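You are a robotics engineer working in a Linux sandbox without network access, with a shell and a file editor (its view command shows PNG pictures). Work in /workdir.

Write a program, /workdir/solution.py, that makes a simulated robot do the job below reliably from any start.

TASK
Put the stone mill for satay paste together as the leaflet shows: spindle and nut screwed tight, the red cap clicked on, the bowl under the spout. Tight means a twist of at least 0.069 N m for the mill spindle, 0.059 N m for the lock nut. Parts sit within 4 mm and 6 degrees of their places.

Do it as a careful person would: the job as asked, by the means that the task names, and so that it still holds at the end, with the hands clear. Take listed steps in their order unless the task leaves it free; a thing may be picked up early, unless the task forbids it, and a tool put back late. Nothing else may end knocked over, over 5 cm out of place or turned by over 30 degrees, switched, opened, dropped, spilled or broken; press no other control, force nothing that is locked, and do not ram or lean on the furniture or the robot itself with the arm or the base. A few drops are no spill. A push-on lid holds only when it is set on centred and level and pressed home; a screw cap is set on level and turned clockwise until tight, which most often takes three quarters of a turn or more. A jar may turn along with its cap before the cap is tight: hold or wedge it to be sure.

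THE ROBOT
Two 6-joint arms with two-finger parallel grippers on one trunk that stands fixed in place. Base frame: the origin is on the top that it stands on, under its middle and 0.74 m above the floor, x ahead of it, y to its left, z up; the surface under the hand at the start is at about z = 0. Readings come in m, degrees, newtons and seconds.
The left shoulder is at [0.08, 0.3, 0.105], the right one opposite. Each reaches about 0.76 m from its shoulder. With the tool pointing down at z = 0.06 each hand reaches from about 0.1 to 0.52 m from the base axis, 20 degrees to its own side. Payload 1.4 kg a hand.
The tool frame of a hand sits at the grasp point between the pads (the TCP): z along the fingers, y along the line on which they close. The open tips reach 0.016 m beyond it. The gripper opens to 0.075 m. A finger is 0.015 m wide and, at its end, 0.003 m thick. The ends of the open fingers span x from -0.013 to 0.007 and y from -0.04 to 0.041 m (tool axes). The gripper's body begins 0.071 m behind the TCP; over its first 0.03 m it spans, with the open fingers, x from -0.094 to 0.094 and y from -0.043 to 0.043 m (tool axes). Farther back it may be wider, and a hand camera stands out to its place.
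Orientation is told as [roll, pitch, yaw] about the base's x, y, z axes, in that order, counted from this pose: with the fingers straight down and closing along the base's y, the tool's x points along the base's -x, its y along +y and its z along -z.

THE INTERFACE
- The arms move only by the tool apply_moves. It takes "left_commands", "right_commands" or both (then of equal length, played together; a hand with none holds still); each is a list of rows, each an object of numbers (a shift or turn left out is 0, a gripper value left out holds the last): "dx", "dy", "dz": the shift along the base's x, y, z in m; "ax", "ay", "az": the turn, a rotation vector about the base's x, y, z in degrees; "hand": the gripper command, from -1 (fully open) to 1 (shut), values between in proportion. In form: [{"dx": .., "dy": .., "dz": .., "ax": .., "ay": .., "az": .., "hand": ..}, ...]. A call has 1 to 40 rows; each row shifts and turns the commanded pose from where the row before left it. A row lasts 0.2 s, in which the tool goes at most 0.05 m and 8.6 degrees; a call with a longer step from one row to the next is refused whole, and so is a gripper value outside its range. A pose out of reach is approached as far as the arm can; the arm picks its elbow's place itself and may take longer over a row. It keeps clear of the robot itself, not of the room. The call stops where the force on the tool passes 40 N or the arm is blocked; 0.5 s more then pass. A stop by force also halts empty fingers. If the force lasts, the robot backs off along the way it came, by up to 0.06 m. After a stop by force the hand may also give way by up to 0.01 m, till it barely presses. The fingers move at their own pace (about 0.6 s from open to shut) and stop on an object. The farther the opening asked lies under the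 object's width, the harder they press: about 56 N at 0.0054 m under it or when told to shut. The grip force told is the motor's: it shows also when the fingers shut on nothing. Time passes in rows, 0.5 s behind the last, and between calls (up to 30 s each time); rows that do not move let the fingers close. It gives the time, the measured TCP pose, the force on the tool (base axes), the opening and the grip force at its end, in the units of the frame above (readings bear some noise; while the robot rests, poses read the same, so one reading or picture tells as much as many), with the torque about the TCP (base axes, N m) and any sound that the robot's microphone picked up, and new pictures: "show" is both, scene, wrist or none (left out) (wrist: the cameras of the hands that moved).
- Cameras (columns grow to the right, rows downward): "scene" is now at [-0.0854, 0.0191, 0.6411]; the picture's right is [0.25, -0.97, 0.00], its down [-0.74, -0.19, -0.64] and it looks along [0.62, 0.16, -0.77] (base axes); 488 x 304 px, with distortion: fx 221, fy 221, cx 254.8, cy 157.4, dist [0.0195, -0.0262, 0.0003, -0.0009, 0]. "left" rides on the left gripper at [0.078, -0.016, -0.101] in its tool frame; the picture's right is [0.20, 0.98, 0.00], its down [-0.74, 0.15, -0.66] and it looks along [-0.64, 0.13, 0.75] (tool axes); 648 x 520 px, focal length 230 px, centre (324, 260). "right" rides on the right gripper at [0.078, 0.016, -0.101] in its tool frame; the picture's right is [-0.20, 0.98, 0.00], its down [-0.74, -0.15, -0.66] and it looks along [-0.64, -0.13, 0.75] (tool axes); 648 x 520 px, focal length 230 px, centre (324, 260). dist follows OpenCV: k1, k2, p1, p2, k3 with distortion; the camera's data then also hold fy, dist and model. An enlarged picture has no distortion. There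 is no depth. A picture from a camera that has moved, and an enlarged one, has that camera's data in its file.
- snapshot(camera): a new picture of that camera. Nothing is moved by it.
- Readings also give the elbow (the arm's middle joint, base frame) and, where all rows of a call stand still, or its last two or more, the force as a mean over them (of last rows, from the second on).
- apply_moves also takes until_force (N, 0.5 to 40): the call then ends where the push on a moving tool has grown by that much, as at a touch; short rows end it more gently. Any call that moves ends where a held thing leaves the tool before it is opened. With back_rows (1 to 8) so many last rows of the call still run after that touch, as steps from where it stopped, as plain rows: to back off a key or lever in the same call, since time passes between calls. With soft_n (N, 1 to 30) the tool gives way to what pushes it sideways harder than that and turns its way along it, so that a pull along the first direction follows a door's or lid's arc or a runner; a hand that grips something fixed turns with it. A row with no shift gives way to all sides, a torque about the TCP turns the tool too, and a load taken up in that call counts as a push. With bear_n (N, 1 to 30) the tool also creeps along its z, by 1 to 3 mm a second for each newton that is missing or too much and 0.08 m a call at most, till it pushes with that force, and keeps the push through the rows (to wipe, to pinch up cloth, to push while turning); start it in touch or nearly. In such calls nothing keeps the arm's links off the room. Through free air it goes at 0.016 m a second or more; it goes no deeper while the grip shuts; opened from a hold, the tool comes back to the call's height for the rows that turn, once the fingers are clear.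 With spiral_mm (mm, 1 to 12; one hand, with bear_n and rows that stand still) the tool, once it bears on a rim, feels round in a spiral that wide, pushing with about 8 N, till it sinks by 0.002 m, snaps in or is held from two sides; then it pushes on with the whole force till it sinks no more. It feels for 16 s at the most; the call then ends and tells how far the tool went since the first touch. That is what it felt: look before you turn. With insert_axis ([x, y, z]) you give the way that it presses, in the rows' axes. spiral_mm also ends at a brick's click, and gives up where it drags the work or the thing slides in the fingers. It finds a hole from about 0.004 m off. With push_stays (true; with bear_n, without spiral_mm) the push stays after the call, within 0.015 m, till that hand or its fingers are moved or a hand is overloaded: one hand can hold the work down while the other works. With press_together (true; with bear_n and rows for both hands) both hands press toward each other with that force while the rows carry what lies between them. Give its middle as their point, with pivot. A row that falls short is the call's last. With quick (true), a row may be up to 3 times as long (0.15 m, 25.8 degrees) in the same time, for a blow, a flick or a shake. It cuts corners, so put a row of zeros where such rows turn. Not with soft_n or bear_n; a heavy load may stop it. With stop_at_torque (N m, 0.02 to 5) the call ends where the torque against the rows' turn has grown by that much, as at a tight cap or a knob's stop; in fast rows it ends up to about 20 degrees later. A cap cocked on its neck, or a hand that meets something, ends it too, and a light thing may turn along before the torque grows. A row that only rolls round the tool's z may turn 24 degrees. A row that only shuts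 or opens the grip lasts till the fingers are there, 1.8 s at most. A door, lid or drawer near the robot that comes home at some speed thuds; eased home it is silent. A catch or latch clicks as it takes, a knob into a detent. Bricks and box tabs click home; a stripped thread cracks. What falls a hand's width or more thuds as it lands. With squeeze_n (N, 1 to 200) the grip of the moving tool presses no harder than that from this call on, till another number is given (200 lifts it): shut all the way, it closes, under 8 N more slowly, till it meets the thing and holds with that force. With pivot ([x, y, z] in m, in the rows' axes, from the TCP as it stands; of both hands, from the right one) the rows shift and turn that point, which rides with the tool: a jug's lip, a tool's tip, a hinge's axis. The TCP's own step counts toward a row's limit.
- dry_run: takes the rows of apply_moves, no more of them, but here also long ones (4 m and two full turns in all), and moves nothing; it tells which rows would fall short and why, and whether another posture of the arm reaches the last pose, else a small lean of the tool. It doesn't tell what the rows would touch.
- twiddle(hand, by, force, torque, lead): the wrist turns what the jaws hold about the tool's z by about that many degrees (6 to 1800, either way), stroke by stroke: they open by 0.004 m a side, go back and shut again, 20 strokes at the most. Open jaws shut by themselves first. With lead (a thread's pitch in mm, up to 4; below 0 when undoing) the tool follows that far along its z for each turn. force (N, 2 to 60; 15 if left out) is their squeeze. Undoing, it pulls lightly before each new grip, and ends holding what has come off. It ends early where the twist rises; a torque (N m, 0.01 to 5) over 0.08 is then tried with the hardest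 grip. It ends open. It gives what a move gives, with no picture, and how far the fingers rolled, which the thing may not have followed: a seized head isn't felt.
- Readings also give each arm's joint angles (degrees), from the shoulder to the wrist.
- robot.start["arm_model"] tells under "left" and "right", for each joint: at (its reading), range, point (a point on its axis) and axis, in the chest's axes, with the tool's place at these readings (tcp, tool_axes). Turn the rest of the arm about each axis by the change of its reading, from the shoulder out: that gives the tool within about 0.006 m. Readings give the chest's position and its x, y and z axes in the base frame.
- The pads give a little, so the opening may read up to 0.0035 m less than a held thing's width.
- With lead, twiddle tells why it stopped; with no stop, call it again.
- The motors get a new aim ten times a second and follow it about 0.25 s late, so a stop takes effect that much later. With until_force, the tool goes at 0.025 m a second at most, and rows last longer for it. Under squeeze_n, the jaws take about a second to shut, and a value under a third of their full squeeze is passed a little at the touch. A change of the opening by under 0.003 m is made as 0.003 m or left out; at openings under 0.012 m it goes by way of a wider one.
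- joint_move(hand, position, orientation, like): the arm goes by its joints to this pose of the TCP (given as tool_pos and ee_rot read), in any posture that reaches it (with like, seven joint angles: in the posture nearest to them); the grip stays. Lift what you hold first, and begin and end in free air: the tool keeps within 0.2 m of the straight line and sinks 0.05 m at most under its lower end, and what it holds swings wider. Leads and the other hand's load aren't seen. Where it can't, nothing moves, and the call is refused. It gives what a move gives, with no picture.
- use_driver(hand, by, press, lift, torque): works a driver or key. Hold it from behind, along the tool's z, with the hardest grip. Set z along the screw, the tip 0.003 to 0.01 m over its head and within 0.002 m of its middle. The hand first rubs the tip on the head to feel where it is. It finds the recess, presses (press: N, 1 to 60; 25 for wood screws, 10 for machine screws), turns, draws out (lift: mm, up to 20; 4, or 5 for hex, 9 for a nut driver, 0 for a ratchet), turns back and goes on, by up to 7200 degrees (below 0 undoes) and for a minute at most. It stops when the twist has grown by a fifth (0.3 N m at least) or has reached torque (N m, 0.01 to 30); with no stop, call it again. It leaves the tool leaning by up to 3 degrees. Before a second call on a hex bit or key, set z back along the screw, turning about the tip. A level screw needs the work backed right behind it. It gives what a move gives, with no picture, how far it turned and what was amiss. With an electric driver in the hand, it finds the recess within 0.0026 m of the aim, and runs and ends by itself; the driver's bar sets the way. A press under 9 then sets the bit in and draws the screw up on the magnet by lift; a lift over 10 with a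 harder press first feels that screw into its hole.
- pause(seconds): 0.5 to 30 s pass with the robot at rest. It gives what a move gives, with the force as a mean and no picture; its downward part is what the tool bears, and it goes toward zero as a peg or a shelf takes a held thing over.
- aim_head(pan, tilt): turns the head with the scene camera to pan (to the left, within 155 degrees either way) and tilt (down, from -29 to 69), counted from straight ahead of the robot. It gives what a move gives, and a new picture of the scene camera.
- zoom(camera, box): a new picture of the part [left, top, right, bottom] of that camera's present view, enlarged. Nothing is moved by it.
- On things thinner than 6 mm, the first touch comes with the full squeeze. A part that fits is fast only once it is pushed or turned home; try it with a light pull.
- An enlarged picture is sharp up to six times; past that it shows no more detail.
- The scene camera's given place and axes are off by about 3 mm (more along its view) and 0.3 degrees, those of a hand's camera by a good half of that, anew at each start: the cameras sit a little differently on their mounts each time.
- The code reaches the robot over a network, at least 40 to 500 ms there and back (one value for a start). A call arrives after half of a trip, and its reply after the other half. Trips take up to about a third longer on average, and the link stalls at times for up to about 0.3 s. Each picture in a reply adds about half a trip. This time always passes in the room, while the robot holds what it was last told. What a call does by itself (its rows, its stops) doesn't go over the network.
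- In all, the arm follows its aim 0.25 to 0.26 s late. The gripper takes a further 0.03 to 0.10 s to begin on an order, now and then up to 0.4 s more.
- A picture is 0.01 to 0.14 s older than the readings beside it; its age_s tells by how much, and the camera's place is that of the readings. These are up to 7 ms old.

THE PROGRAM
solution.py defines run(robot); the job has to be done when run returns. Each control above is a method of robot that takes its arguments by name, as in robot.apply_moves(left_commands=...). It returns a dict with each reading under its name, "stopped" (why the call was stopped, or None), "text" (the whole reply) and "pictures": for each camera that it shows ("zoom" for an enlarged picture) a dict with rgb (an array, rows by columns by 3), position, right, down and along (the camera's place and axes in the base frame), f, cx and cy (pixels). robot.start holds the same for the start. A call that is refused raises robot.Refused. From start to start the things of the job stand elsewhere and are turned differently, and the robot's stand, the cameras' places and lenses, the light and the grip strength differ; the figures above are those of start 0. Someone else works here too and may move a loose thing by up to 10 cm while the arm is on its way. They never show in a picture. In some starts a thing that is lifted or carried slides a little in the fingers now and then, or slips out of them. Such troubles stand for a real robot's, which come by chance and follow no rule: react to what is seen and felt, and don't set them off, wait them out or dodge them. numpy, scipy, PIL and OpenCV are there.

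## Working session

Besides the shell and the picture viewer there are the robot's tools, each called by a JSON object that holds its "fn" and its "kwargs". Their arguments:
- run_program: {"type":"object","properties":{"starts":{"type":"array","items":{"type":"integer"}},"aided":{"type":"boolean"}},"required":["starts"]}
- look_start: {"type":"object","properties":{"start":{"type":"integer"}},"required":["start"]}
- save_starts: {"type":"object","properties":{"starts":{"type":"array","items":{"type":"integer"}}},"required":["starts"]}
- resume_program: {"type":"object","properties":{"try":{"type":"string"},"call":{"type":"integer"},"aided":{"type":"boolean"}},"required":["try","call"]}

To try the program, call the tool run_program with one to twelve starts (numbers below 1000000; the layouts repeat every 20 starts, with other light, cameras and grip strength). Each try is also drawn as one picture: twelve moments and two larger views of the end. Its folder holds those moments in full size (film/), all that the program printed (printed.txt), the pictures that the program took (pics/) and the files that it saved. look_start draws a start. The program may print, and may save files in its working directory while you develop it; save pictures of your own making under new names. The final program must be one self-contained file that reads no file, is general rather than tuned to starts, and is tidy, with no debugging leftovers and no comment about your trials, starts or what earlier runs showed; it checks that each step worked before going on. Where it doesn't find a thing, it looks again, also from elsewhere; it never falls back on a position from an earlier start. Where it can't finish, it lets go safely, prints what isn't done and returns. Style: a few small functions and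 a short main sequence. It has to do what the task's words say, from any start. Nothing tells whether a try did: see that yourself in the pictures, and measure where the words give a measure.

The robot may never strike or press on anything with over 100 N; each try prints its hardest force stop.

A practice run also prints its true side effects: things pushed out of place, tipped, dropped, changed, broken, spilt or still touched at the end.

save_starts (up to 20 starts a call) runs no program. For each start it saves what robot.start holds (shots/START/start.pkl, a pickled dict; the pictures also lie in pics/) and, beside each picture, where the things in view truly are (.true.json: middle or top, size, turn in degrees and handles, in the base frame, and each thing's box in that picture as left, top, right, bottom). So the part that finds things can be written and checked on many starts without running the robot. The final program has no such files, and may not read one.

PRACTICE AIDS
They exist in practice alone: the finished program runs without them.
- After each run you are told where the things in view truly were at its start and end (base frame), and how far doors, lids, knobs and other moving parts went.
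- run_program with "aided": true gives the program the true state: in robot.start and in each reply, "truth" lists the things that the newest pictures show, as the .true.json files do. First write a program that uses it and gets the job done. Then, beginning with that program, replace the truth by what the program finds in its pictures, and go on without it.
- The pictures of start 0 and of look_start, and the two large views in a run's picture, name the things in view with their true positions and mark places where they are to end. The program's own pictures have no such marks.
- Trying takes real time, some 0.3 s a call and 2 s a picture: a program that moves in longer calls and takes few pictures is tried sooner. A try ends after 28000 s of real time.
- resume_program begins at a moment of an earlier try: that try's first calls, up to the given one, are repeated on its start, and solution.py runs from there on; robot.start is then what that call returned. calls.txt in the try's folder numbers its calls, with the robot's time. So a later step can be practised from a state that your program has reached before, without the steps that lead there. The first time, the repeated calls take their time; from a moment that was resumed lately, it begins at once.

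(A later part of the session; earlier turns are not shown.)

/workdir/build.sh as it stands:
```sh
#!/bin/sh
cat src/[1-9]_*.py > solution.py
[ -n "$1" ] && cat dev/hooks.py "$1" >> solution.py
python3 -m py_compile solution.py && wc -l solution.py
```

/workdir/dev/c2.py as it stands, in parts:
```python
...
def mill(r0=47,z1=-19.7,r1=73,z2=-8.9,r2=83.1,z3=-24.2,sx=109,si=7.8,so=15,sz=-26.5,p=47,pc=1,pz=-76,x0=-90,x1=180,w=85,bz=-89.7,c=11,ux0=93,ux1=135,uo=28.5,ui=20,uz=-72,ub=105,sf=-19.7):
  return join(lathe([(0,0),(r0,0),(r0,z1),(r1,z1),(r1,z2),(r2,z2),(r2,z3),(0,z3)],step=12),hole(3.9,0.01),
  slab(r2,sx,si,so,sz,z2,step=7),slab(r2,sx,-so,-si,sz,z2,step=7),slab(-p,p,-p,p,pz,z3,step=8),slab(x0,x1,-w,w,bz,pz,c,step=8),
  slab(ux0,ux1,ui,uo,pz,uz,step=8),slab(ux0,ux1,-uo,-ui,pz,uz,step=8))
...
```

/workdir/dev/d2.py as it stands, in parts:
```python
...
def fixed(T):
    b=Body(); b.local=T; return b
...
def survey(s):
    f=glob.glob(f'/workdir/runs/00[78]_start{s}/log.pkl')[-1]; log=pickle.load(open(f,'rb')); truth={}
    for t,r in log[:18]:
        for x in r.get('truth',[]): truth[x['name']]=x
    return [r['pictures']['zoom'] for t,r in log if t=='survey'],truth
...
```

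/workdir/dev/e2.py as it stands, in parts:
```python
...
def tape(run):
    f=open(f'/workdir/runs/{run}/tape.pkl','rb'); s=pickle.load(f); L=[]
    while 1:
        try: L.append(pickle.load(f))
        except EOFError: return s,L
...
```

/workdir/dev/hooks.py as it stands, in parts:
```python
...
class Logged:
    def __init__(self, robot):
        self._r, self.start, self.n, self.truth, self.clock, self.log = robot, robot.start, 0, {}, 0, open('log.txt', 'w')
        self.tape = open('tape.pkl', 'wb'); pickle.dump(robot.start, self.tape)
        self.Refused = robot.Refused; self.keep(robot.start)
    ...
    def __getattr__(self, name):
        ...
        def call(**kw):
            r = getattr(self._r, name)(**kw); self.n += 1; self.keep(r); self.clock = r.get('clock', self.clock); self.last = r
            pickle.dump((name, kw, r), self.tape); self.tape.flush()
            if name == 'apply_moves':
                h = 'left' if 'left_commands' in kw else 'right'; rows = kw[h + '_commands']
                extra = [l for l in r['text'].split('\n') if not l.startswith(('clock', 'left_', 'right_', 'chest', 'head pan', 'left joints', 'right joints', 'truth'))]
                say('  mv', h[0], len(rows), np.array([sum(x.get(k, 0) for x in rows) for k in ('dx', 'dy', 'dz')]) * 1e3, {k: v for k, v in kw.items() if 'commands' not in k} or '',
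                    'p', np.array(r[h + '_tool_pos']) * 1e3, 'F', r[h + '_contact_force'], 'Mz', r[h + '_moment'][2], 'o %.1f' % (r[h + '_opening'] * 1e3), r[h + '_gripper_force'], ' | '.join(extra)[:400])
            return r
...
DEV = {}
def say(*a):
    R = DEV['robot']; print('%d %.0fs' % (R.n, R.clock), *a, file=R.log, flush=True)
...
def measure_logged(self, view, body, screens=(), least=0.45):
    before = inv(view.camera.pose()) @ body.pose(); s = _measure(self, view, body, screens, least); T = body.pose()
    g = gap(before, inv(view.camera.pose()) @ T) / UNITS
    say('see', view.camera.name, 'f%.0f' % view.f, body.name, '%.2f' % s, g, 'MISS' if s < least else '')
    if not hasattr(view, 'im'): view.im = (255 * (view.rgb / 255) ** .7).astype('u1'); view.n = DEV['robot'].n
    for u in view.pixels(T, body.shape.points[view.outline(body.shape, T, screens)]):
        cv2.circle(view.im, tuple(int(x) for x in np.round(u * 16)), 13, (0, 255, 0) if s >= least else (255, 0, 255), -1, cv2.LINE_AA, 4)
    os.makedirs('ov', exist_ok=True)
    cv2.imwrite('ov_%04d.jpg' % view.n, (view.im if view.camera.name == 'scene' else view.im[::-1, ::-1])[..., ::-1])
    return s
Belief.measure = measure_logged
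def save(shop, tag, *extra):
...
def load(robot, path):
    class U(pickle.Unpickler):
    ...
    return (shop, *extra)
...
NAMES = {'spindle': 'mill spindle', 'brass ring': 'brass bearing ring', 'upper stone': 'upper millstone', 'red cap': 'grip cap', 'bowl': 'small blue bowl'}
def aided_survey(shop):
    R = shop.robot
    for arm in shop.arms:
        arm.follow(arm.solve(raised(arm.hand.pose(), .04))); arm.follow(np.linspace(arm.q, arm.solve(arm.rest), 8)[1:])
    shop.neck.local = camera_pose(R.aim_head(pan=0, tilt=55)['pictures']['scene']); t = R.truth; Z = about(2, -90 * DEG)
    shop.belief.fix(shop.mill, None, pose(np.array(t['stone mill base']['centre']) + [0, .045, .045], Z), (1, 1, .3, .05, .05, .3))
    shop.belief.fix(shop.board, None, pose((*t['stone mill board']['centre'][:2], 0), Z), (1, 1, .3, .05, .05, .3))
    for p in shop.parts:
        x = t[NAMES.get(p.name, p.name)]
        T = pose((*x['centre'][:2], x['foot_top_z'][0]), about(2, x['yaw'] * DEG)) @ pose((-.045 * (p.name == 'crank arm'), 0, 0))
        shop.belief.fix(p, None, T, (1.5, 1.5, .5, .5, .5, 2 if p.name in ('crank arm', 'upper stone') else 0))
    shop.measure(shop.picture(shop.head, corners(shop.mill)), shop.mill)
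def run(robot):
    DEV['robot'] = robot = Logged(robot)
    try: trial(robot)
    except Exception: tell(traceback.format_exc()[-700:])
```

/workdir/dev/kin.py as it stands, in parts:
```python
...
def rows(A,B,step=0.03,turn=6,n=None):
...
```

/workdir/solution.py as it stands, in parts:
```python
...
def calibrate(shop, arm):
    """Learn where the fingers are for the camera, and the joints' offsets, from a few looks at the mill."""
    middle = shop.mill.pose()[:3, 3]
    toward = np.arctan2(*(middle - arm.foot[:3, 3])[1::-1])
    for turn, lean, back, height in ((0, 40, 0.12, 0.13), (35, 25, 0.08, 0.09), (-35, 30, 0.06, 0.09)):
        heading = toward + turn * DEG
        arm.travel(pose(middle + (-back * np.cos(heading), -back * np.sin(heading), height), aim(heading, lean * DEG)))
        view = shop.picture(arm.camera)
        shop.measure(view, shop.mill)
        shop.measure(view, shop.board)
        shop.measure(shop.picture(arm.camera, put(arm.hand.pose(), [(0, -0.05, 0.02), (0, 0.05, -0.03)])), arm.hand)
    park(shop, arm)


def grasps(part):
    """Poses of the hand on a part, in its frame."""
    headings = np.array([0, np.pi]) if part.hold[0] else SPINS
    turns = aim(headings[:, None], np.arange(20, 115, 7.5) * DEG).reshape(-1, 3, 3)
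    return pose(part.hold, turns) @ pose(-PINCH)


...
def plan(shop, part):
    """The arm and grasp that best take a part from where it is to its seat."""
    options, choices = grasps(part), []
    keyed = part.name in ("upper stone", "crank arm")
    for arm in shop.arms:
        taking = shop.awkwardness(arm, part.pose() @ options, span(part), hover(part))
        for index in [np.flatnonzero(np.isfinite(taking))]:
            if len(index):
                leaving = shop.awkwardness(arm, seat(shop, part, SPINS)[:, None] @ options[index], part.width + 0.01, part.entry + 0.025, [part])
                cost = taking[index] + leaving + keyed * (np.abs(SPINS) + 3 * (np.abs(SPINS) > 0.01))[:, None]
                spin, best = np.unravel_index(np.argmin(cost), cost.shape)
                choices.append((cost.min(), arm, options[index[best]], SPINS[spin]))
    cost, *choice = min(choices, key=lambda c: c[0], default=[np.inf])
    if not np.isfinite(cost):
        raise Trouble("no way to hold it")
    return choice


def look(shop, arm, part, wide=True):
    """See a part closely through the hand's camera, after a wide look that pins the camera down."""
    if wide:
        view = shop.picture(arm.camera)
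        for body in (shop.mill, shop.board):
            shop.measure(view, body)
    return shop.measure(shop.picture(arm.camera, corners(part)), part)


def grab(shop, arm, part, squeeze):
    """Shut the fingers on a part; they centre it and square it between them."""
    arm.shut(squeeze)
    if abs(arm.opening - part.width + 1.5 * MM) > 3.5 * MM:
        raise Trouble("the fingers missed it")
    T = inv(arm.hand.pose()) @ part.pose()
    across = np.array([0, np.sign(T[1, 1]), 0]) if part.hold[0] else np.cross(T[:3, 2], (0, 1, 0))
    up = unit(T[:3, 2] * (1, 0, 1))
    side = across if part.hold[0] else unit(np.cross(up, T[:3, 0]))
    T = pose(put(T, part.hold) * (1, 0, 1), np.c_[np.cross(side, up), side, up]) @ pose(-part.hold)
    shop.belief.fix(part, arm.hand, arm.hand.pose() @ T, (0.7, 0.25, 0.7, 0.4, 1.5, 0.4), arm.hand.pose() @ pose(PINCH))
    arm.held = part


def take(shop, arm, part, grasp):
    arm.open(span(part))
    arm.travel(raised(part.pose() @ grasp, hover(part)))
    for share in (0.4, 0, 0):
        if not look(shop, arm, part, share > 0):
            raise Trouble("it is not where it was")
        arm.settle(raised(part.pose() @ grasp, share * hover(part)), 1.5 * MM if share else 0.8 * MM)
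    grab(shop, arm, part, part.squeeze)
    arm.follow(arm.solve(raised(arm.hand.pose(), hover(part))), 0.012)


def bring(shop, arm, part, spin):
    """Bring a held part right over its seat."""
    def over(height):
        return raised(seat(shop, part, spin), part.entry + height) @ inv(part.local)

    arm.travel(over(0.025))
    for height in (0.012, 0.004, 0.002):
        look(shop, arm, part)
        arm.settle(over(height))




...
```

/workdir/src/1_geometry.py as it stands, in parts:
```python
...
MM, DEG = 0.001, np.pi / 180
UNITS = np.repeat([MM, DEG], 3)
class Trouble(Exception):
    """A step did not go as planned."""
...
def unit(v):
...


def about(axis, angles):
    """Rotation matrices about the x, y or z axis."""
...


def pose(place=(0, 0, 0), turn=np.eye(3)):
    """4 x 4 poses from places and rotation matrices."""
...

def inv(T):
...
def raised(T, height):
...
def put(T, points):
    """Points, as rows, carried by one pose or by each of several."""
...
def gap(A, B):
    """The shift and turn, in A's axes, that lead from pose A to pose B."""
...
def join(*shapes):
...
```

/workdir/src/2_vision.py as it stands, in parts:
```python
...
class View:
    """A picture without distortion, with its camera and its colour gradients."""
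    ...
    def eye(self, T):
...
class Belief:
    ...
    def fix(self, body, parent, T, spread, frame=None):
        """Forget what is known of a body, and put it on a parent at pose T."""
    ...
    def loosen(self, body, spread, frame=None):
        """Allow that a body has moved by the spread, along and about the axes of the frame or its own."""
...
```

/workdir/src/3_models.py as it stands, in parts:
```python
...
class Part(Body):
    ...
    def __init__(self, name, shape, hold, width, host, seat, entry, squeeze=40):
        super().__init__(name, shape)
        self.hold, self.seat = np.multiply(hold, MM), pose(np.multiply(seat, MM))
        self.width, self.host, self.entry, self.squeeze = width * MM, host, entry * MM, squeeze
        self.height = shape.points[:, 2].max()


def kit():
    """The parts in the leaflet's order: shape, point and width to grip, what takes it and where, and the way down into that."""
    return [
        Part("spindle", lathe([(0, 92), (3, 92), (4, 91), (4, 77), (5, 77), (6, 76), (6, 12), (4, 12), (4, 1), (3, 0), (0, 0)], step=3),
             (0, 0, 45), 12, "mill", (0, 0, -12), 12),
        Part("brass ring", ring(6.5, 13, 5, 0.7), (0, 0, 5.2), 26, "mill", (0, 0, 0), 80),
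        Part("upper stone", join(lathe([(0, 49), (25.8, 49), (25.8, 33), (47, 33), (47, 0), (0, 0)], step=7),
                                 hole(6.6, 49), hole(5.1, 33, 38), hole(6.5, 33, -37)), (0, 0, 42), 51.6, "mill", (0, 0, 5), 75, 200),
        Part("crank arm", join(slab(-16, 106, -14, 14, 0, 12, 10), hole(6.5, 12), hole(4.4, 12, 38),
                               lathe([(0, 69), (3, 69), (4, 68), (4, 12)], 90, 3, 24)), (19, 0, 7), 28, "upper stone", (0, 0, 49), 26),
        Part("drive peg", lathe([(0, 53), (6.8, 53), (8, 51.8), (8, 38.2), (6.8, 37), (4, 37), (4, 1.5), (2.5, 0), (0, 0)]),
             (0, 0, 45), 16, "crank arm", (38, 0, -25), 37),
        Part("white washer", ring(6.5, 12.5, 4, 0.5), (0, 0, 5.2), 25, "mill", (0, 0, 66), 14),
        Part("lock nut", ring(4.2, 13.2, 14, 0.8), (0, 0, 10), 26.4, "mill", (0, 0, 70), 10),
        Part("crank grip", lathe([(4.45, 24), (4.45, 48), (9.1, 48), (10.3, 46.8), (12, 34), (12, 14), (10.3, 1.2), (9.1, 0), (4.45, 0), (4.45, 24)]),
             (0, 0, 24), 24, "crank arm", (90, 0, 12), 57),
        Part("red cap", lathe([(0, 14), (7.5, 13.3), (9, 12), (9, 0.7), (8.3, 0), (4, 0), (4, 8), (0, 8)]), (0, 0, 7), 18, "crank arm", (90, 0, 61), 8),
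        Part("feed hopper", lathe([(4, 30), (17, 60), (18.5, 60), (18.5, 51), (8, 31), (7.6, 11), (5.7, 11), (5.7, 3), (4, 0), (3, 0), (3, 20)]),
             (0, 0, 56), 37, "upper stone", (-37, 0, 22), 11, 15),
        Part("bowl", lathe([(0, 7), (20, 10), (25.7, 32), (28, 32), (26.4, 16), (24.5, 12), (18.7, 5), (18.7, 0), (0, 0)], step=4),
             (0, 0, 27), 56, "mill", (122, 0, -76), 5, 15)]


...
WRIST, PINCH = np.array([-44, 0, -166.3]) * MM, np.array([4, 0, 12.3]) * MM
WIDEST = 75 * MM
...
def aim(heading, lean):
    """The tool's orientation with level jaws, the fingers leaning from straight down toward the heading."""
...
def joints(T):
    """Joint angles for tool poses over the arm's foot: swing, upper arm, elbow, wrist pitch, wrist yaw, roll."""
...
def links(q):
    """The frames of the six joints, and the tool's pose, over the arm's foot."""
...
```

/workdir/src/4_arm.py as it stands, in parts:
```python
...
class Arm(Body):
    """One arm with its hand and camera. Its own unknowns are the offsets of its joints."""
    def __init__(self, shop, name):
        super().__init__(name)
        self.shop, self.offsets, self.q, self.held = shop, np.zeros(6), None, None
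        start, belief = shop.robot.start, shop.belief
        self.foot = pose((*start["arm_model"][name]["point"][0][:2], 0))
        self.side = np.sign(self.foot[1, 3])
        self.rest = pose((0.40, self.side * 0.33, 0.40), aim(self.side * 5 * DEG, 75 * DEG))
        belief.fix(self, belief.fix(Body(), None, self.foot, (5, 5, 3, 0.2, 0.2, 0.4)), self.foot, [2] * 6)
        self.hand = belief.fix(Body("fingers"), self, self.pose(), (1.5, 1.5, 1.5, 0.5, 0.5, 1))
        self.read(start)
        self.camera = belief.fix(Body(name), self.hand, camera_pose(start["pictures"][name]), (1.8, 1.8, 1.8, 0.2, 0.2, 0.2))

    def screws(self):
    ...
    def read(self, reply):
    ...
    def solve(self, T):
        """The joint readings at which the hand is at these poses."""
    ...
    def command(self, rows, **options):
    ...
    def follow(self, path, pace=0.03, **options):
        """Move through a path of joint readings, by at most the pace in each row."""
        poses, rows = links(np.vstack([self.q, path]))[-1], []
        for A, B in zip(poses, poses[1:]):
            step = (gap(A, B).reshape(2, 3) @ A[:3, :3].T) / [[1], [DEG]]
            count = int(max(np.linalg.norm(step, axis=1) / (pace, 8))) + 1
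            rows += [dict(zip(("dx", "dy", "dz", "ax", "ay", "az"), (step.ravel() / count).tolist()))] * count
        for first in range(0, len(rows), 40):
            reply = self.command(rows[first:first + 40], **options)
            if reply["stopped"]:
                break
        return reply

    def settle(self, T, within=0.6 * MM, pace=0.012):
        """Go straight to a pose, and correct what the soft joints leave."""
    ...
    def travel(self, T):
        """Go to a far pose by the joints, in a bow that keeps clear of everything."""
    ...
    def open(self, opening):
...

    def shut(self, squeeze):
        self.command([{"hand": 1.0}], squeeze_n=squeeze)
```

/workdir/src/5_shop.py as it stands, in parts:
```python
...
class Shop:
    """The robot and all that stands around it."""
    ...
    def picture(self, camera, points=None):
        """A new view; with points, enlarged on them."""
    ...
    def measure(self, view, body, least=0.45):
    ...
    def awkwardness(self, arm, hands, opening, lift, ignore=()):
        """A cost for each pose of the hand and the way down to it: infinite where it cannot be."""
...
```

View /tmp/a.png

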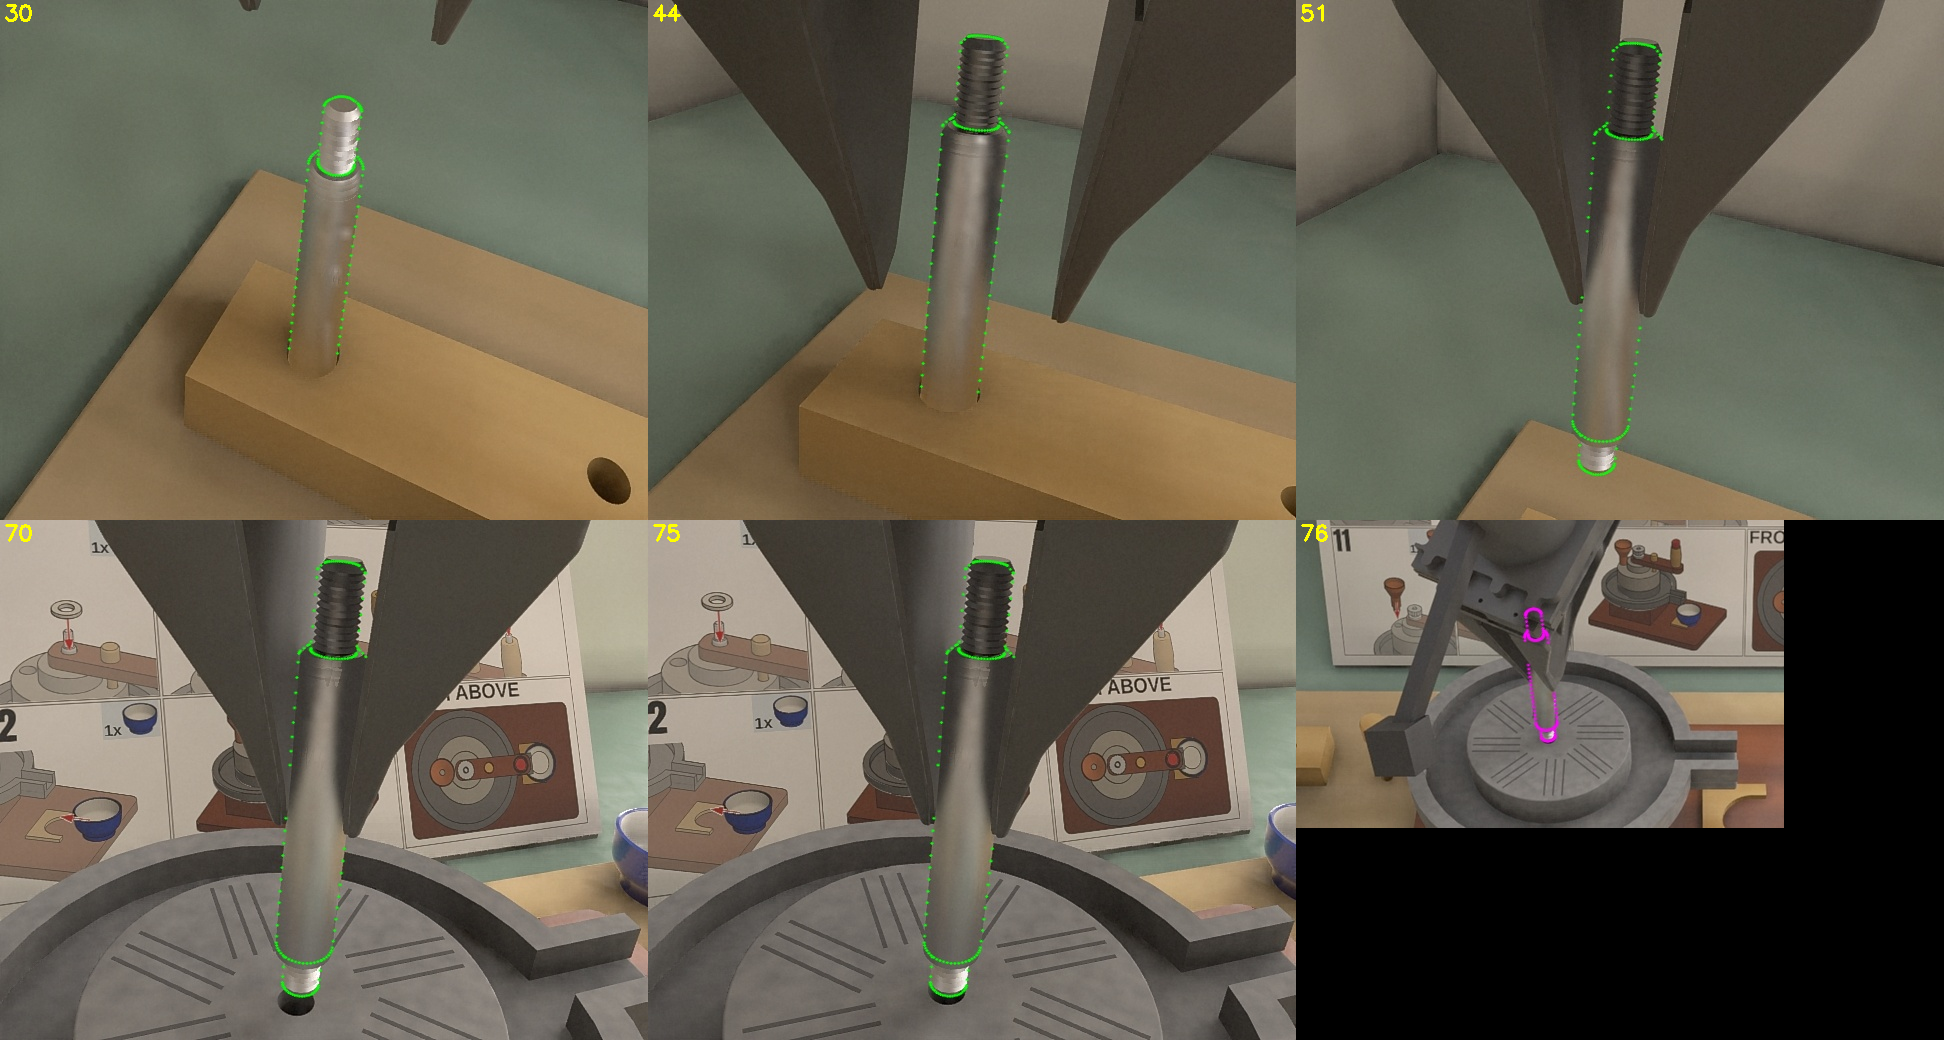

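```bash
cd /workdir
python3 - <<'E'
import re
p='/workdir/src/4_arm.py'; s=open(p).read()
s=s.replace('''        self.read(start)
        self.camera''','''        self.read(start)
        self.sent, self.ease = links(self.q)[-1], np.zeros(6)
        self.camera''')
s=s.replace('''        poses, rows = links(np.vstack([self.q, path]))[-1], []
''','''        poses, rows = links(np.vstack([self.q, path]))[-1], []
        lag = joints(self.sent) - self.q
''')
s=s.replace('''        for first in range(0, len(rows), 40):
            reply = self.command(rows[first:first + 40], **options)
            if reply["stopped"]:
                break
        return reply
''','''        self.sent = pose(self.sent[:3, 3] + poses[-1, :3, 3] - poses[0, :3, 3], poses[-1, :3, :3] @ poses[0, :3, :3].T @ self.sent[:3, :3])
        for first in range(0, len(rows), 40):
            reply = self.command(rows[first:first + 40], **options)
            if reply["stopped"]:
                self.sent = links(self.q + lag)[-1]
                break
        return reply

    def pressure(self):
        """How far the command has run ahead of the hand, beyond what it did when the hand was free."""
        return self.sent[:3, 3] - links(self.q + self.ease)[-1][:3, 3]

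    def relax(self):
        self.follow(2 * self.q + self.ease - joints(self.sent))
''')
s=s.replace('''    def shut(self, squeeze):
''','''    def shut(self, squeeze):
        self.ease = joints(self.sent) - self.q
''')
open(p,'w').write(s)
p='/workdir/src/3_models.py'; s=open(p).read()
s=s.replace('''        self.width, self.host, self.entry, self.squeeze = width * MM, host, entry * MM, squeeze
        self.height = shape.points[:, 2].max()
''','''        self.width, self.host, self.squeeze = width * MM, host, squeeze
        self.entry, self.way = entry * MM, unit(np.array([1, 0, 0.12] if name == "bowl" else [0, 0, 1]))
        self.height, self.keyed = shape.points[:, 2].max(), name in ("upper stone", "crank arm")
''')
s=s.replace('''(19, 0, 7), 28, "upper stone", (0, 0, 49), 26)''','''(90, 0, 40), 8, "mill", (0, 0, 54), 26)''')
s=s.replace('''(122, 0, -76), 5, 15)''','''(122, 0, -76), 28, 15)''')
open(p,'w').write(s)
E
cat > src/6_skills.py <<'E'
# ---------------------------------------------------------------- handling

SPINS = np.arange(-180, 180, 10) * DEG
LEANS = np.arange(20, 115, 7.5) * DEG


def corners(body):
    return put(body.pose(), body.shape.points[::7])


def park(shop, arm):
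    arm.travel(arm.rest)


def calibrate(shop, arm):
    """Learn where the fingers are for the camera, and the joints' offsets, from a few looks at the mill."""
    middle = shop.mill.pose()[:3, 3]
    toward = np.arctan2(*(middle - arm.foot[:3, 3])[1::-1])
    for turn, lean, back, height in ((0, 40, 0.12, 0.13), (35, 25, 0.08, 0.09), (-35, 30, 0.06, 0.09)):
        heading = toward + turn * DEG
        arm.travel(pose(middle + (-back * np.cos(heading), -back * np.sin(heading), height), aim(heading, lean * DEG)))
        view = shop.picture(arm.camera)
        shop.measure(view, shop.mill)
        shop.measure(view, shop.board)
        shop.measure(shop.picture(arm.camera, put(arm.hand.pose(), [(0, -0.05, 0.02), (0, 0.05, -0.03)])), arm.hand)
    park(shop, arm)


def grasps(part):
    """Poses of the hand on a part, in its frame."""
    return pose(part.hold, aim(SPINS[:, None], LEANS).reshape(-1, 3, 3)) @ pose(-PINCH)


def hover(part):
    return max(0.05, part.height - part.hold[2] + 0.025)


def span(part):
    return min(WIDEST, part.width + 0.022)


def seat(shop, part, spin=0.0, out=0.0):
    """A part's pose in its seat, or some way out of it."""
    return shop.things[part.host].pose() @ part.seat @ pose(out * part.way, about(2, spin))


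def offset(shop, part):
    """How far a part is out of its seat, and how it is turned in it."""
    T = inv(seat(shop, part)) @ part.pose()
    return T[:3, 3] @ part.way, np.arctan2(T[1, 0], T[0, 0])


def plan(shop, part):
    """The arm, grasp and final spin that best take a part from where it is to its seat."""
    options, choices = grasps(part), []
    spins = np.zeros(1) if part.keyed else SPINS
    for arm in shop.arms:
        taking = shop.awkwardness(arm, part.pose() @ options, span(part), hover(part))
        index = np.flatnonzero(np.isfinite(taking))
        if len(index):
            cost = taking[index] + shop.awkwardness(arm, seat(shop, part, spins)[:, None] @ options[index], part.width + 0.01, part.entry + 0.025, [part])
            spin, best = np.unravel_index(np.argmin(cost), cost.shape)
            choices.append((cost.min(), arm, options[index[best]], spins[spin]))
    cost, *choice = min(choices, key=lambda c: c[0], default=[np.inf])
    if not np.isfinite(cost):
        raise Trouble("no way to hold it")
    return choice


def look(shop, arm, part, wide=True):
    """See a part closely through the hand's camera, after a wide look that pins the camera down."""
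    if wide:
        view = shop.picture(arm.camera)
        for body in (shop.mill, shop.board):
            shop.measure(view, body)
    return shop.measure(shop.picture(arm.camera, corners(part)), part)


def holds(arm, part):
    return abs(arm.opening - part.width + 1.5 * MM) < 3.5 * MM


def grab(shop, arm, part, squeeze):
    """Shut the fingers on a part; they centre it and square it between them."""
    arm.shut(squeeze)
    if not holds(arm, part):
        raise Trouble("the fingers missed it")
    T = inv(arm.hand.pose()) @ part.pose()
    up = unit(T[:3, 2] * (1, 0, 1))
    side = unit(np.cross(up, T[:3, 0]))
    T = pose(put(T, part.hold) * (1, 0, 1), np.c_[np.cross(side, up), side, up]) @ pose(-part.hold)
    shop.belief.fix(part, arm.hand, arm.hand.pose() @ T, (0.7, 0.25, 0.7, 0.4, 1.5, 0.4), arm.hand.pose() @ pose(PINCH))
    shop.belief.loosen(part, (0, 0, 0, 0, 0, 2 * part.keyed), part.pose() @ pose(part.hold))
    arm.held = part


def take(shop, arm, part, grasp):
    arm.open(span(part))
    arm.travel(raised(part.pose() @ grasp, hover(part)))
    for share in (0.4, 0, 0):
        if not look(shop, arm, part, share > 0):
            raise Trouble("it is not where it was")
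        arm.settle(raised(part.pose() @ grasp, share * hover(part)), 1.5 * MM if share else 0.8 * MM)
    grab(shop, arm, part, part.squeeze)
    arm.settle(raised(arm.hand.pose(), hover(part)), 8 * MM)


def watch(shop, arm, part):
    """See how a held part sits in the fingers and over its seat, through the hand's camera and the head's."""
    if not holds(arm, part):
        raise Trouble("it slipped out of the fingers")
    shop.belief.loosen(part, (0.7, 0.1, 0.7, 0.1, 1.5, 0.1), arm.hand.pose() @ pose(PINCH))
    guide = shop.parts[0] if part.host == "mill" and part.name not in ("spindle", "bowl") else shop.things[part.host]
    points = np.r_[corners(part), put(seat(shop, part, 0, part.entry), np.r_[np.eye(3), -np.eye(3)] * 0.02)]
    shop.measure(shop.picture(arm.camera), shop.mill)
    seen = False
    for camera in (arm.camera, shop.head):
        view = shop.picture(camera, points)
        for body in dict.fromkeys([shop.mill, guide]):
            shop.measure(view, body)
        seen |= shop.measure(view, part)
    return seen


def bring(shop, arm, part, spin):
    """Bring a held part right over its seat."""
    def over(height):
        return raised(seat(shop, part, spin, part.entry), height) @ inv(part.local)

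    arm.travel(over(0.03))
    for height in (0.012, 0.004, 0.002):
        watch(shop, arm, part)
        arm.settle(over(height))


def feed(shop, arm, part, spin, push=12 * MM):
    """Feed a held part toward its seat till it stalls with the command some way ahead; return how far out it still is."""
    way, step = seat(shop, part)[:3, :3] @ part.way, 5 * MM
    for _ in range(40):
        before = offset(shop, part)[0]
        if arm.follow(arm.solve(seat(shop, part, spin, before - step) @ inv(part.local)), 3 * MM)["stopped"]:
            break
        out = offset(shop, part)[0]
        say('feed', out / MM, -arm.pressure() @ way / MM, gap(seat(shop, part, spin, out), part.pose()) / UNITS)
        if before - out < 1 * MM and -arm.pressure() @ way > push:
            break
        step = np.clip(min(out, 2 * (part.entry - out)), 6 * MM, 14 * MM)
    return offset(shop, part)[0]


def let_go(shop, arm, part):
    """Open the fingers round a part that its seat has taken."""
    T = seat(shop, part, *offset(shop, part)[::-1])
    shop.belief.fix(part, shop.things[part.host], T, (0.4, 0.4, 1, 1, 1, 2 * part.keyed))
    arm.held = None
    arm.relax()
    arm.open(part.width + 0.01)


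def orbit(shop, arm, part, hand, angle):
    """The joint path on which the hand goes round a part's seat, by as much of the angle as it can."""
    axis = seat(shop, part)
    hands = axis @ pose(turn=about(2, np.arange(0, angle, np.sign(angle) * 7.5 * DEG))) @ inv(axis) @ hand
    cost = shop.awkwardness(arm, hands, part.width + 0.01, 0, [part])
    return arm.solve(hands[:max(1, np.argmin(np.r_[cost < cost[0] + 1.5, False]))])


E
cat > dev/t3.py <<'E'
def truth(shop, part):
    t = shop.robot.truth.get(NAMES.get(part.name, part.name)); c = put(part.pose(), (.045 * (part.name == 'crank arm'), 0, part.height / 2))
    say('TRUTH', part.name, t['centre'], t['yaw'], t['tilt'], 'belief', c * 1e3, 'out %.1f spin %.1f' % (offset(shop, part)[0] / MM, offset(shop, part)[1] / DEG))
def trial(robot):
    shop, arm, spin = load(robot, '/workdir/runs/009_start12/state_over.pkl'); part = arm.held
    for a in shop.arms: a.sent, a.ease = links(a.q)[-1], np.zeros(6)
    arm.command([{}]); watch(shop, arm, part); truth(shop, part)
    feed(shop, arm, part, spin); watch(shop, arm, part); truth(shop, part)
    arm.follow(orbit(shop, arm, part, arm.hand.pose(), 180 * DEG)); truth(shop, part)
    arm.follow(orbit(shop, arm, part, arm.hand.pose(), -270 * DEG)); truth(shop, part)
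    arm.relax(); arm.follow(arm.solve(raised(arm.hand.pose(), .015))); truth(shop, part); watch(shop, arm, part); truth(shop, part)
    for k in range(22):
        grasp = inv(part.pose()) @ arm.hand.pose(); grasp[:3, 3] = part.hold - grasp[:3, :3] @ PINCH
        if k == 0: lean = np.arccos(-grasp[2, 2]); say('lean', lean / DEG)
        let_go(shop, arm, part)
        hand = part.pose() @ pose(part.hold, aim(np.arctan2(grasp[1, 2], grasp[0, 2]), lean)) @ pose(-PINCH)
        path = orbit(shop, arm, part, hand, 270 * DEG); arm.follow(path[:len(path) // 2 + 1]); look(shop, arm, part); truth(shop, part); arm.follow(path[len(path) // 2:]); arm.follow(path[-1])
        grab(shop, arm, part, 15)
        path = orbit(shop, arm, part, arm.hand.pose(), -270 * DEG)
        r = arm.follow(path, stop_at_torque=.1); say('STROKE', k, len(path) * 7.5, r['stopped'])
        save(shop, 's%d' % k, arm)
E
python3 - <<'E'
p='/workdir/dev/hooks.py'; s=open(p).read()
s=s.replace("""    os.makedirs('ov', exist_ok=True)
""","""    C = inv(view.camera.pose())
    if body.name not in ('mill', 'board', 'fingers'): pickle.dump((view.n, body.name, s, C @ T, [put(C, x).astype('f4') for x in screens], view.camera.pose()), DEV['robot'].obs); DEV['robot'].obs.flush()
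""")
s=s.replace("self.tape = open('tape.pkl', 'wb');","self.obs = open('obs.pkl', 'wb'); self.tape = open('tape.pkl', 'wb');")
s=s.replace("'left joints', 'right joints', 'truth'","'left joints', 'right joints', 'truth', 'true'")
open(p,'w').write(s)
E
./build.sh dev/t3.py
```

```text
885 solution.py
```

{"fn": "resume_program", "kwargs": {"try": "009_start12", "call": 76, "aided": true}}

```text
start 12: the program ran to its end; ended at 318 s after 216 calls; force stops 0; side effects: mill spindle is still touched; picture: runs/011_start12/film.png
truly, at the start (base frame, m): brass bearing ring middle [0.274, 0.235, 0.019], turned -90.0 degrees; upper millstone middle [0.407, 0.292, 0.034], turned 86.0 degrees; crank arm middle [0.317, -0.204, 0.044], turned 137.0 degrees; drive peg middle [0.463, 0.191, 0.036], turned -110.0 degrees; white washer middle [0.274, 0.17, 0.018], turned -90.0 degrees; crank grip middle [0.538, -0.23, 0.033], turned -24.0 degrees; feed hopper middle [0.431, 0.478, 0.03], turned -41.0 degrees; small blue bowl middle [0.516, -0.161, 0.025], turned 113.0 degrees; lock nut middle [0.145, 0.149, 0.007], turned 54.0 degrees; grip cap middle [0.217, 0.034, 0.016], turned -125.0 degrees; stone mill base middle [0.414, 0.03, 0.054], turned -90.0 degrees; stone mill board middle [0.374, 0.035, 0.014], turned -90.0 degrees; stone mill leaflet middle [0.669, 0.035, 0.133], turned -90.0 degrees
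truly, at the end (base frame, m): brass bearing ring middle [0.274, 0.235, 0.019], turned -90.0 degrees; upper millstone middle [0.407, 0.292, 0.034], turned 86.0 degrees; crank arm middle [0.317, -0.204, 0.044], turned 137.0 degrees; drive peg middle [0.463, 0.191, 0.036], turned -110.0 degrees; white washer middle [0.274, 0.17, 0.018], turned -90.0 degrees; crank grip middle [0.538, -0.23, 0.033], turned -24.0 degrees; small blue bowl middle [0.516, -0.161, 0.025], turned 112.0 degrees; mill spindle middle [0.414, 0.075, 0.139], turned -70.0 degrees; lock nut middle [0.145, 0.149, 0.007], turned 54.0 degrees; grip cap middle [0.217, 0.034, 0.016], turned -125.0 degrees; stone mill base middle [0.414, 0.03, 0.054], turned -90.0 degrees; stone mill board middle [0.374, 0.035, 0.014], turned -90.0 degrees; stone mill leaflet middle [0.669, 0.035, 0.133], turned -90.0 degrees
```

```bash
cd /workdir && grep -v ' see \| mv ' runs/011_start12/log.txt | grep -v SAVED | cut -c1-170 | head -42; grep 'stop_at' runs/011_start12/log.txt | cut -c1-330 | head -12; grep -c . runs/011_start12/log.txt
```

```text
4 92s TRUTH spindle [0.414, 0.075, 0.148] -130.0 2 belief [413.65  75.06 147.21] out 14.0 spin -39.9
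5 94s feed 11.62589714592276 2.6964645262072096 [-0.64  0.64  0.    0.47  0.11  0.17]
6 95s feed 8.728455329828439 5.788729451721491 [ 0.63  0.06  0.    0.09 -0.03 -0.27]
7 96s feed 8.492569280317413 11.926043317184735 [ 0.11  0.46  0.    0.78  0.09 -0.17]
8 97s feed 8.2428891464347 18.471835232044032 [-0.08  0.74  0.    0.96  0.21 -0.03]
11 97s TRUTH spindle [0.414, 0.075, 0.143] -130.0 0 belief [413.43  75.28 141.53] out 8.3 spin -40.0
12 100s TRUTH spindle [0.414, 0.075, 0.143] -127.0 0 belief [416.26  75.41 141.75] out 8.6 spin 18.3
13 104s TRUTH spindle [0.414, 0.075, 0.142] 117.0 0 belief [412.97  73.77 141.33] out 8.1 spin -98.6
15 106s TRUTH spindle [0.414, 0.075, 0.142] 117.0 0 belief [413.52  75.12 142.56] out 9.4 spin -98.5
18 106s TRUTH spindle [0.414, 0.075, 0.142] 117.0 0 belief [414.02  74.19 140.82] out 7.7 spin -98.4
18 106s lean 27.702148515185836
23 110s TRUTH spindle [0.414, 0.075, 0.142] 117.0 0 belief [413.52  75.26 141.02] out 7.8 spin -98.4
27 121s STROKE 0 135.0 None
32 125s TRUTH spindle [0.414, 0.075, 0.142] -11.0 0 belief [413.81  75.1  140.35] out 7.1 spin 134.3
36 136s STROKE 1 135.0 None
41 141s TRUTH spindle [0.414, 0.075, 0.141] -140.0 0 belief [414.17  74.95 139.74] out 6.5 spin 7.2
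45 151s STROKE 2 135.0 None
50 155s TRUTH spindle [0.414, 0.075, 0.141] 92.0 0 belief [413.72  75.13 138.92] out 5.7 spin -120.1
54 166s STROKE 3 135.0 None
59 171s TRUTH spindle [0.414, 0.075, 0.14] -37.0 0 belief [414.18  74.97 138.8 ] out 5.5 spin 112.8
63 182s STROKE 4 135.0 None
68 186s TRUTH spindle [0.414, 0.075, 0.14] -166.0 0 belief [413.86  75.07 138.67] out 5.4 spin -14.6
72 198s STROKE 5 135.0 None
77 202s TRUTH spindle [0.414, 0.075, 0.139] 64.0 0 belief [412.7   75.36 138.71] out 5.4 spin -141.7
81 214s STROKE 6 142.5 None
86 216s TRUTH spindle [0.414, 0.075, 0.139] -71.0 0 belief [413.6   74.28 138.31] out 5.0 spin 83.2
90 220s STROKE 7 7.5 None
95 223s TRUTH spindle [0.414, 0.075, 0.139] -71.0 0 belief [413.6   75.28 137.97] out 4.7 spin 83.2
99 227s STROKE 8 7.5 None
104 230s TRUTH spindle [0.414, 0.075, 0.139] -71.0 0 belief [413.64  74.69 137.66] out 4.4 spin 83.1
108 234s STROKE 9 7.5 None
113 237s TRUTH spindle [0.414, 0.075, 0.139] -71.0 0 belief [413.61  74.76 137.62] out 4.3 spin 83.1
117 241s STROKE 10 7.5 None
122 244s TRUTH spindle [0.414, 0.075, 0.139] -71.0 0 belief [413.93  76.03 138.27] out 4.9 spin 83.1
126 248s STROKE 11 7.5 None
131 251s TRUTH spindle [0.414, 0.075, 0.139] -71.0 0 belief [413.71  74.7  137.47] out 4.1 spin 83.1
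135 255s STROKE 12 7.5 None
140 258s TRUTH spindle [0.414, 0.075, 0.139] -71.0 0 belief [413.64  74.19 138.54] out 5.2 spin 83.1
144 262s STROKE 13 7.5 None
149 265s TRUTH spindle [0.414, 0.075, 0.139] -71.0 0 belief [413.62  75.   137.83] out 4.5 spin 83.1
153 269s STROKE 14 7.5 None
158 272s TRUTH spindle [0.414, 0.075, 0.139] -71.0 0 belief [413.78  74.79 137.7 ] out 4.3 spin 83.1
27 121s   mv l 18 [2.69 5.3  0.87] {'stop_at_torque': 0.1} p [417.   85.7 149.2] F [-8.0, 1.4, 0.1] Mz 0.07 o 11.2 20.2 
36 136s   mv l 18 [1.49 2.5  0.72] {'stop_at_torque': 0.1} p [416.2  83.4 148.3] F [-5.4, 1.8, -0.3] Mz 0.11 o 11.2 19.5 
45 151s   mv l 18 [0.4  1.23 0.59] {'stop_at_torque': 0.1} p [416.3  82.5 144.9] F [-4.8, 2.0, -0.1] Mz 0.05 o 11.2 19.0 
54 166s   mv l 18 [0.92 3.08 0.48] {'stop_at_torque': 0.1} p [416.9  84.1 146. ] F [-9.2, 2.9, -0.5] Mz 0.07 o 11.2 19.5 
63 182s   mv l 18 [0.69 3.   0.42] {'stop_at_torque': 0.1} p [416.5  83.3 144.4] F [-1.2, 0.8, 0.0] Mz 0.04 o 11.2 18.7 
72 198s   mv l 18 [0.35 3.   0.43] {'stop_at_torque': 0.1} p [416.7  83.1 145.4] F [-0.4, 0.1, 0.6] Mz 0.02 o 11.2 21.1 
81 214s   mv l 19 [1.55 3.73 0.85] {'stop_at_torque': 0.1} p [416.6  83.1 143.9] F [-8.3, 2.9, -0.5] Mz 0.11 o 11.2 20.6 
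90 220s   mv l 1 [-0.  0.  0.] {'stop_at_torque': 0.1} p [416.6  84.  149.4] F [1.7, -0.6, 1.3] Mz 0.01 o 11.2 20.6 
99 227s   mv l 1 [-0. -0.  0.] {'stop_at_torque': 0.1} p [416.3  82.6 145. ] F [0.8, 0.7, 2.9] Mz 0.02 o 11.2 21.2 
108 234s   mv l 1 [ 0. -0. -0.] {'stop_at_torque': 0.1} p [416.1  82.5 147.9] F [-1.6, 0.2, 0.1] Mz -0.01 o 11.2 20.6 
117 241s   mv l 1 [-0. -0. -0.] {'stop_at_torque': 0.1} p [416.6  82.8 146.9] F [1.1, 1.0, 0.3] Mz -0.04 o 11.2 20.4 
126 248s   mv l 1 [0. 0. 0.] {'stop_at_torque': 0.1} p [416.   82.5 145. ] F [-0.8, 0.8, -0.3] Mz 0.01 o 11.2 20.8 
321
```

```bash
cd /workdir && cat > dev/off.py <<'E'
from d2 import *
exec(open('/workdir/dev/hooks.py').read().split('def run(')[0].replace('Belief.measure = measure_logged',''))
import time
def say(*a): pass
class Still:
    def __init__(s,start): s.start=start
def truth_shop(s):
    """a shop with the parts of layout s at their true places (tilts ignored)"""
    start=pickle.load(open(f'/workdir/shots/{s}/start.pkl','rb')); shop=Shop(Still(start)); t=survey(s)[1]; Z=about(2,-90*DEG)
    shop.belief.fix(shop.mill,None,pose(np.array(t['stone mill base']['centre'])+[0,.045,.045],Z),np.ones(6))
    shop.belief.fix(shop.board,None,pose((*t['stone mill board']['centre'][:2],0),Z),np.ones(6))
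    for p in shop.parts:
        x=t.get(NAMES.get(p.name,p.name))
        if x: shop.belief.fix(p,None,pose((*x['centre'][:2],x['centre'][2]-p.height/2),about(2,x['yaw']*DEG))@pose((-.045*(p.name=='crank arm'),0,0)),np.ones(6))
    return shop,t
def seated(shop,p): shop.belief.fix(p,shop.things[p.host],seat(shop,p),np.ones(6))
def tape(run):
    f=open(f'/workdir/runs/{run}/tape.pkl','rb'); s=pickle.load(f); L=[]
    while 1:
        try: L.append(pickle.load(f))
        except EOFError: return s,L
def observations(run):
    s,L=tape(run); f=open(f'/workdir/runs/{run}/obs.pkl','rb'); O=[]
    while 1:
        try: n,name,sc,T,scr,C=pickle.load(f)
        except EOFError: return O
        p=list(L[n-1][2]['pictures'].values())[0]; O.append(dict(n=n,name=name,score=sc,T=C@T,screens=[put(C,x) for x in scr],pic=p,C=C,cam=L[n-1][1].get('camera')))
def OV(o): return View(o['pic'],fixed(o['C']))
E
cat > dev/e3.py <<'E'
from off import *
for s in (12,):
  shop,t=truth_shop(s)
  for k,holds in ((0,(30,45)),(6,(10,))):
    p=shop.parts[k]
    for q in shop.parts[:k+1]: seated(shop,q)
    for h in holds:
      for arm in shop.arms[:1]:
        print(p.name,h,arm.name)
        for lean in (20,27.5,35,45,55,65):
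            H=pose(put(p.pose(),(0,0,h*MM)),aim(SPINS,lean*DEG))@pose(-PINCH)
            c=shop.awkwardness(arm,H,p.width+.01,0,[p]); print('%4d'%lean,''.join('   .' if np.isinf(x) else '%4.1f'%min(x,9.9) for x in c[2:28]))
E
python3 dev/e3.py
```

```text
spindle 30 left
  20    .   .   .   .   . 0.8 0.4 0.2 0.1 0.1 0.0 0.0 0.0 0.0 0.0 0.0 0.1 0.1 0.1 0.2 0.5   .   .   .   .   .
  27    .   .   .   .   . 0.7 0.3 0.2 0.1 0.1 0.0 0.0 0.0 0.0 0.0 0.0 0.1 0.1 0.2 0.2 0.4   .   .   .   .   .
  35    .   .   .   .   . 0.7 0.3 0.2 0.1 0.1 0.0 0.0 0.0 0.0 0.0 0.0 0.1 0.1 0.2 0.3 0.4   .   .   .   .   .
  45    .   .   .   .   . 0.7 0.4 0.3 0.2 0.1 0.1 0.0 0.0 0.0 0.0 0.0 0.1 0.1 0.2 0.3 0.4   .   .   .   .   .
  55    .   .   .   .   . 1.0 0.4 0.3 0.2 0.1 0.1 0.0 0.0 0.0 0.0 0.0 0.1 0.2 0.2 0.4 0.5   .   .   .   .   .
  65    .   .   .   .   .   . 0.5 0.3 0.2 0.1 0.1 0.0 0.0 0.0 0.0 0.1 0.1 0.2 0.3 0.4 0.6   .   .   .   .   .
spindle 45 left
  20    .   .   .   .   .   . 0.6 0.3 0.1 0.1 0.0 0.0 0.0 0.0 0.0 0.0 0.1 0.1 0.2 0.4 0.9   .   .   .   .   .
  27    .   .   .   .   .   . 0.4 0.2 0.1 0.1 0.0 0.0 0.0 0.0 0.0 0.0 0.1 0.1 0.2 0.2 0.7   .   .   .   .   .
  35    .   .   .   .   . 1.0 0.3 0.2 0.1 0.1 0.0 0.0 0.0 0.0 0.0 0.0 0.1 0.1 0.2 0.3 0.5   .   .   .   .   .
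  45    .   .   .   .   . 1.1 0.4 0.3 0.2 0.1 0.1 0.0 0.0 0.0 0.0 0.0 0.1 0.1 0.2 0.3 0.5   .   .   .   .   .
  55    .   .   .   .   .   . 0.4 0.3 0.2 0.1 0.1 0.0 0.0 0.0 0.0 0.0 0.1 0.2 0.2 0.4 0.5   .   .   .   .   .
  65    .   .   .   .   .   . 0.5 0.3 0.2 0.1 0.1 0.0 0.0 0.0 0.0 0.1 0.1 0.2 0.3 0.4 0.7   .   .   .   .   .
lock nut 10 left
  20    .   .   .   .   .   .   .   .   . 0.8 0.5 0.4 0.5 0.6 0.6 0.6 0.9   .   .   .   .   .   .   .   .   .
  27    .   .   .   .   .   .   . 0.9 0.4 0.2 0.2 0.2 0.3 0.4 0.5 0.4 0.5 0.5 0.8   .   .   .   .   .   .   .
  35    .   .   .   .   .   .   . 0.4 0.3 0.2 0.2 0.2 0.3 0.4 0.5 0.4 0.5 0.5 0.6 0.9   .   .   .   .   .   .
  45    .   .   .   .   .   . 0.9 0.4 0.3 0.3 0.2 0.2 0.2 0.3 0.4 0.4 0.5 0.6 0.7 0.7   .   .   .   .   .   .
  55    .   .   .   .   .   . 0.7 0.4 0.3 0.3 0.2 0.2 0.2 0.3 0.3 0.4 0.5 0.7 0.9 0.9   .   .   .   .   .   .
  65    .   .   .   .   .   . 0.6 0.4 0.3 0.3 0.2 0.2 0.1 0.2 0.3 0.4 0.5 0.7 1.0 1.4   .   .   .   .   .   .
```

```bash
cd /workdir && python3 - <<'E'
p='/workdir/src/6_skills.py'; s=open(p).read()
s=s[:s.index('def orbit(')]+'''def sweep(shop, arm, part):
    """The clockwise run of spins through which the hand can turn a held part with ease."""
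    out, spin = offset(shop, part)
    spins = spin + np.arange(150, -151, -7.5) * DEG
    cost = shop.awkwardness(arm, seat(shop, part, spins, out) @ inv(part.local), part.width + 0.01, 0, [part])
    easy = cost < cost.min() + 0.6
    runs = np.cumsum(~easy)
    return spins[easy & (runs == np.bincount(runs[easy]).argmax())]


'''
open(p,'w').write(s)
E
grep SAVED runs/011_start12/log.txt | head -8
cat > dev/t3.py <<'E'
def truth(shop, part):
    t = shop.robot.truth.get(NAMES.get(part.name, part.name)); c = put(part.pose(), (.045 * (part.name == 'crank arm'), 0, part.height / 2))
    say('TRUTH', part.name, t['centre'], t['yaw'], t['tilt'], 'belief', c * 1e3, 'out %.1f spin %.1f' % (offset(shop, part)[0] / MM, offset(shop, part)[1] / DEG))
def trial(robot):
    shop, arm = load(robot, '/workdir/runs/011_start12/state_s5.pkl'); part = arm.held
    arm.command([{}])
    spins = sweep(shop, arm, part); grasp = inv(part.local); say(spins / DEG)
    let_go(shop, arm, part); stops = 0
    for k in range(22):
        hands = seat(shop, part, spins, offset(shop, part)[0]) @ grasp; path = arm.solve(hands)
        arm.follow(path[::-1][:len(path) // 2]); shop.belief.loosen(part, (0, 0, .5, 0, 0, 0)); look(shop, arm, part); truth(shop, part); arm.follow(path[::-1][len(path) // 2:]); arm.settle(hands[0], 1.5 * MM)
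        arm.shut(15)
        r = arm.follow(path[1:], stop_at_torque=.1); say('STROKE', k, len(path) * 7.5, r['stopped'])
        arm.open(part.width + .01)
        save(shop, 'r%d' % k, arm, spins, grasp)
        stops += bool(r['stopped'])
        if stops == 3: break
    look(shop, arm, part); truth(shop, part)
E
./build.sh dev/t3.py
```

```text
27 121s SAVED s0 call 103
36 136s SAVED s1 call 112
45 151s SAVED s2 call 121
54 166s SAVED s3 call 130
63 182s SAVED s4 call 139
72 198s SAVED s5 call 148
81 214s SAVED s6 call 157
90 220s SAVED s7 call 166
884 solution.py
```

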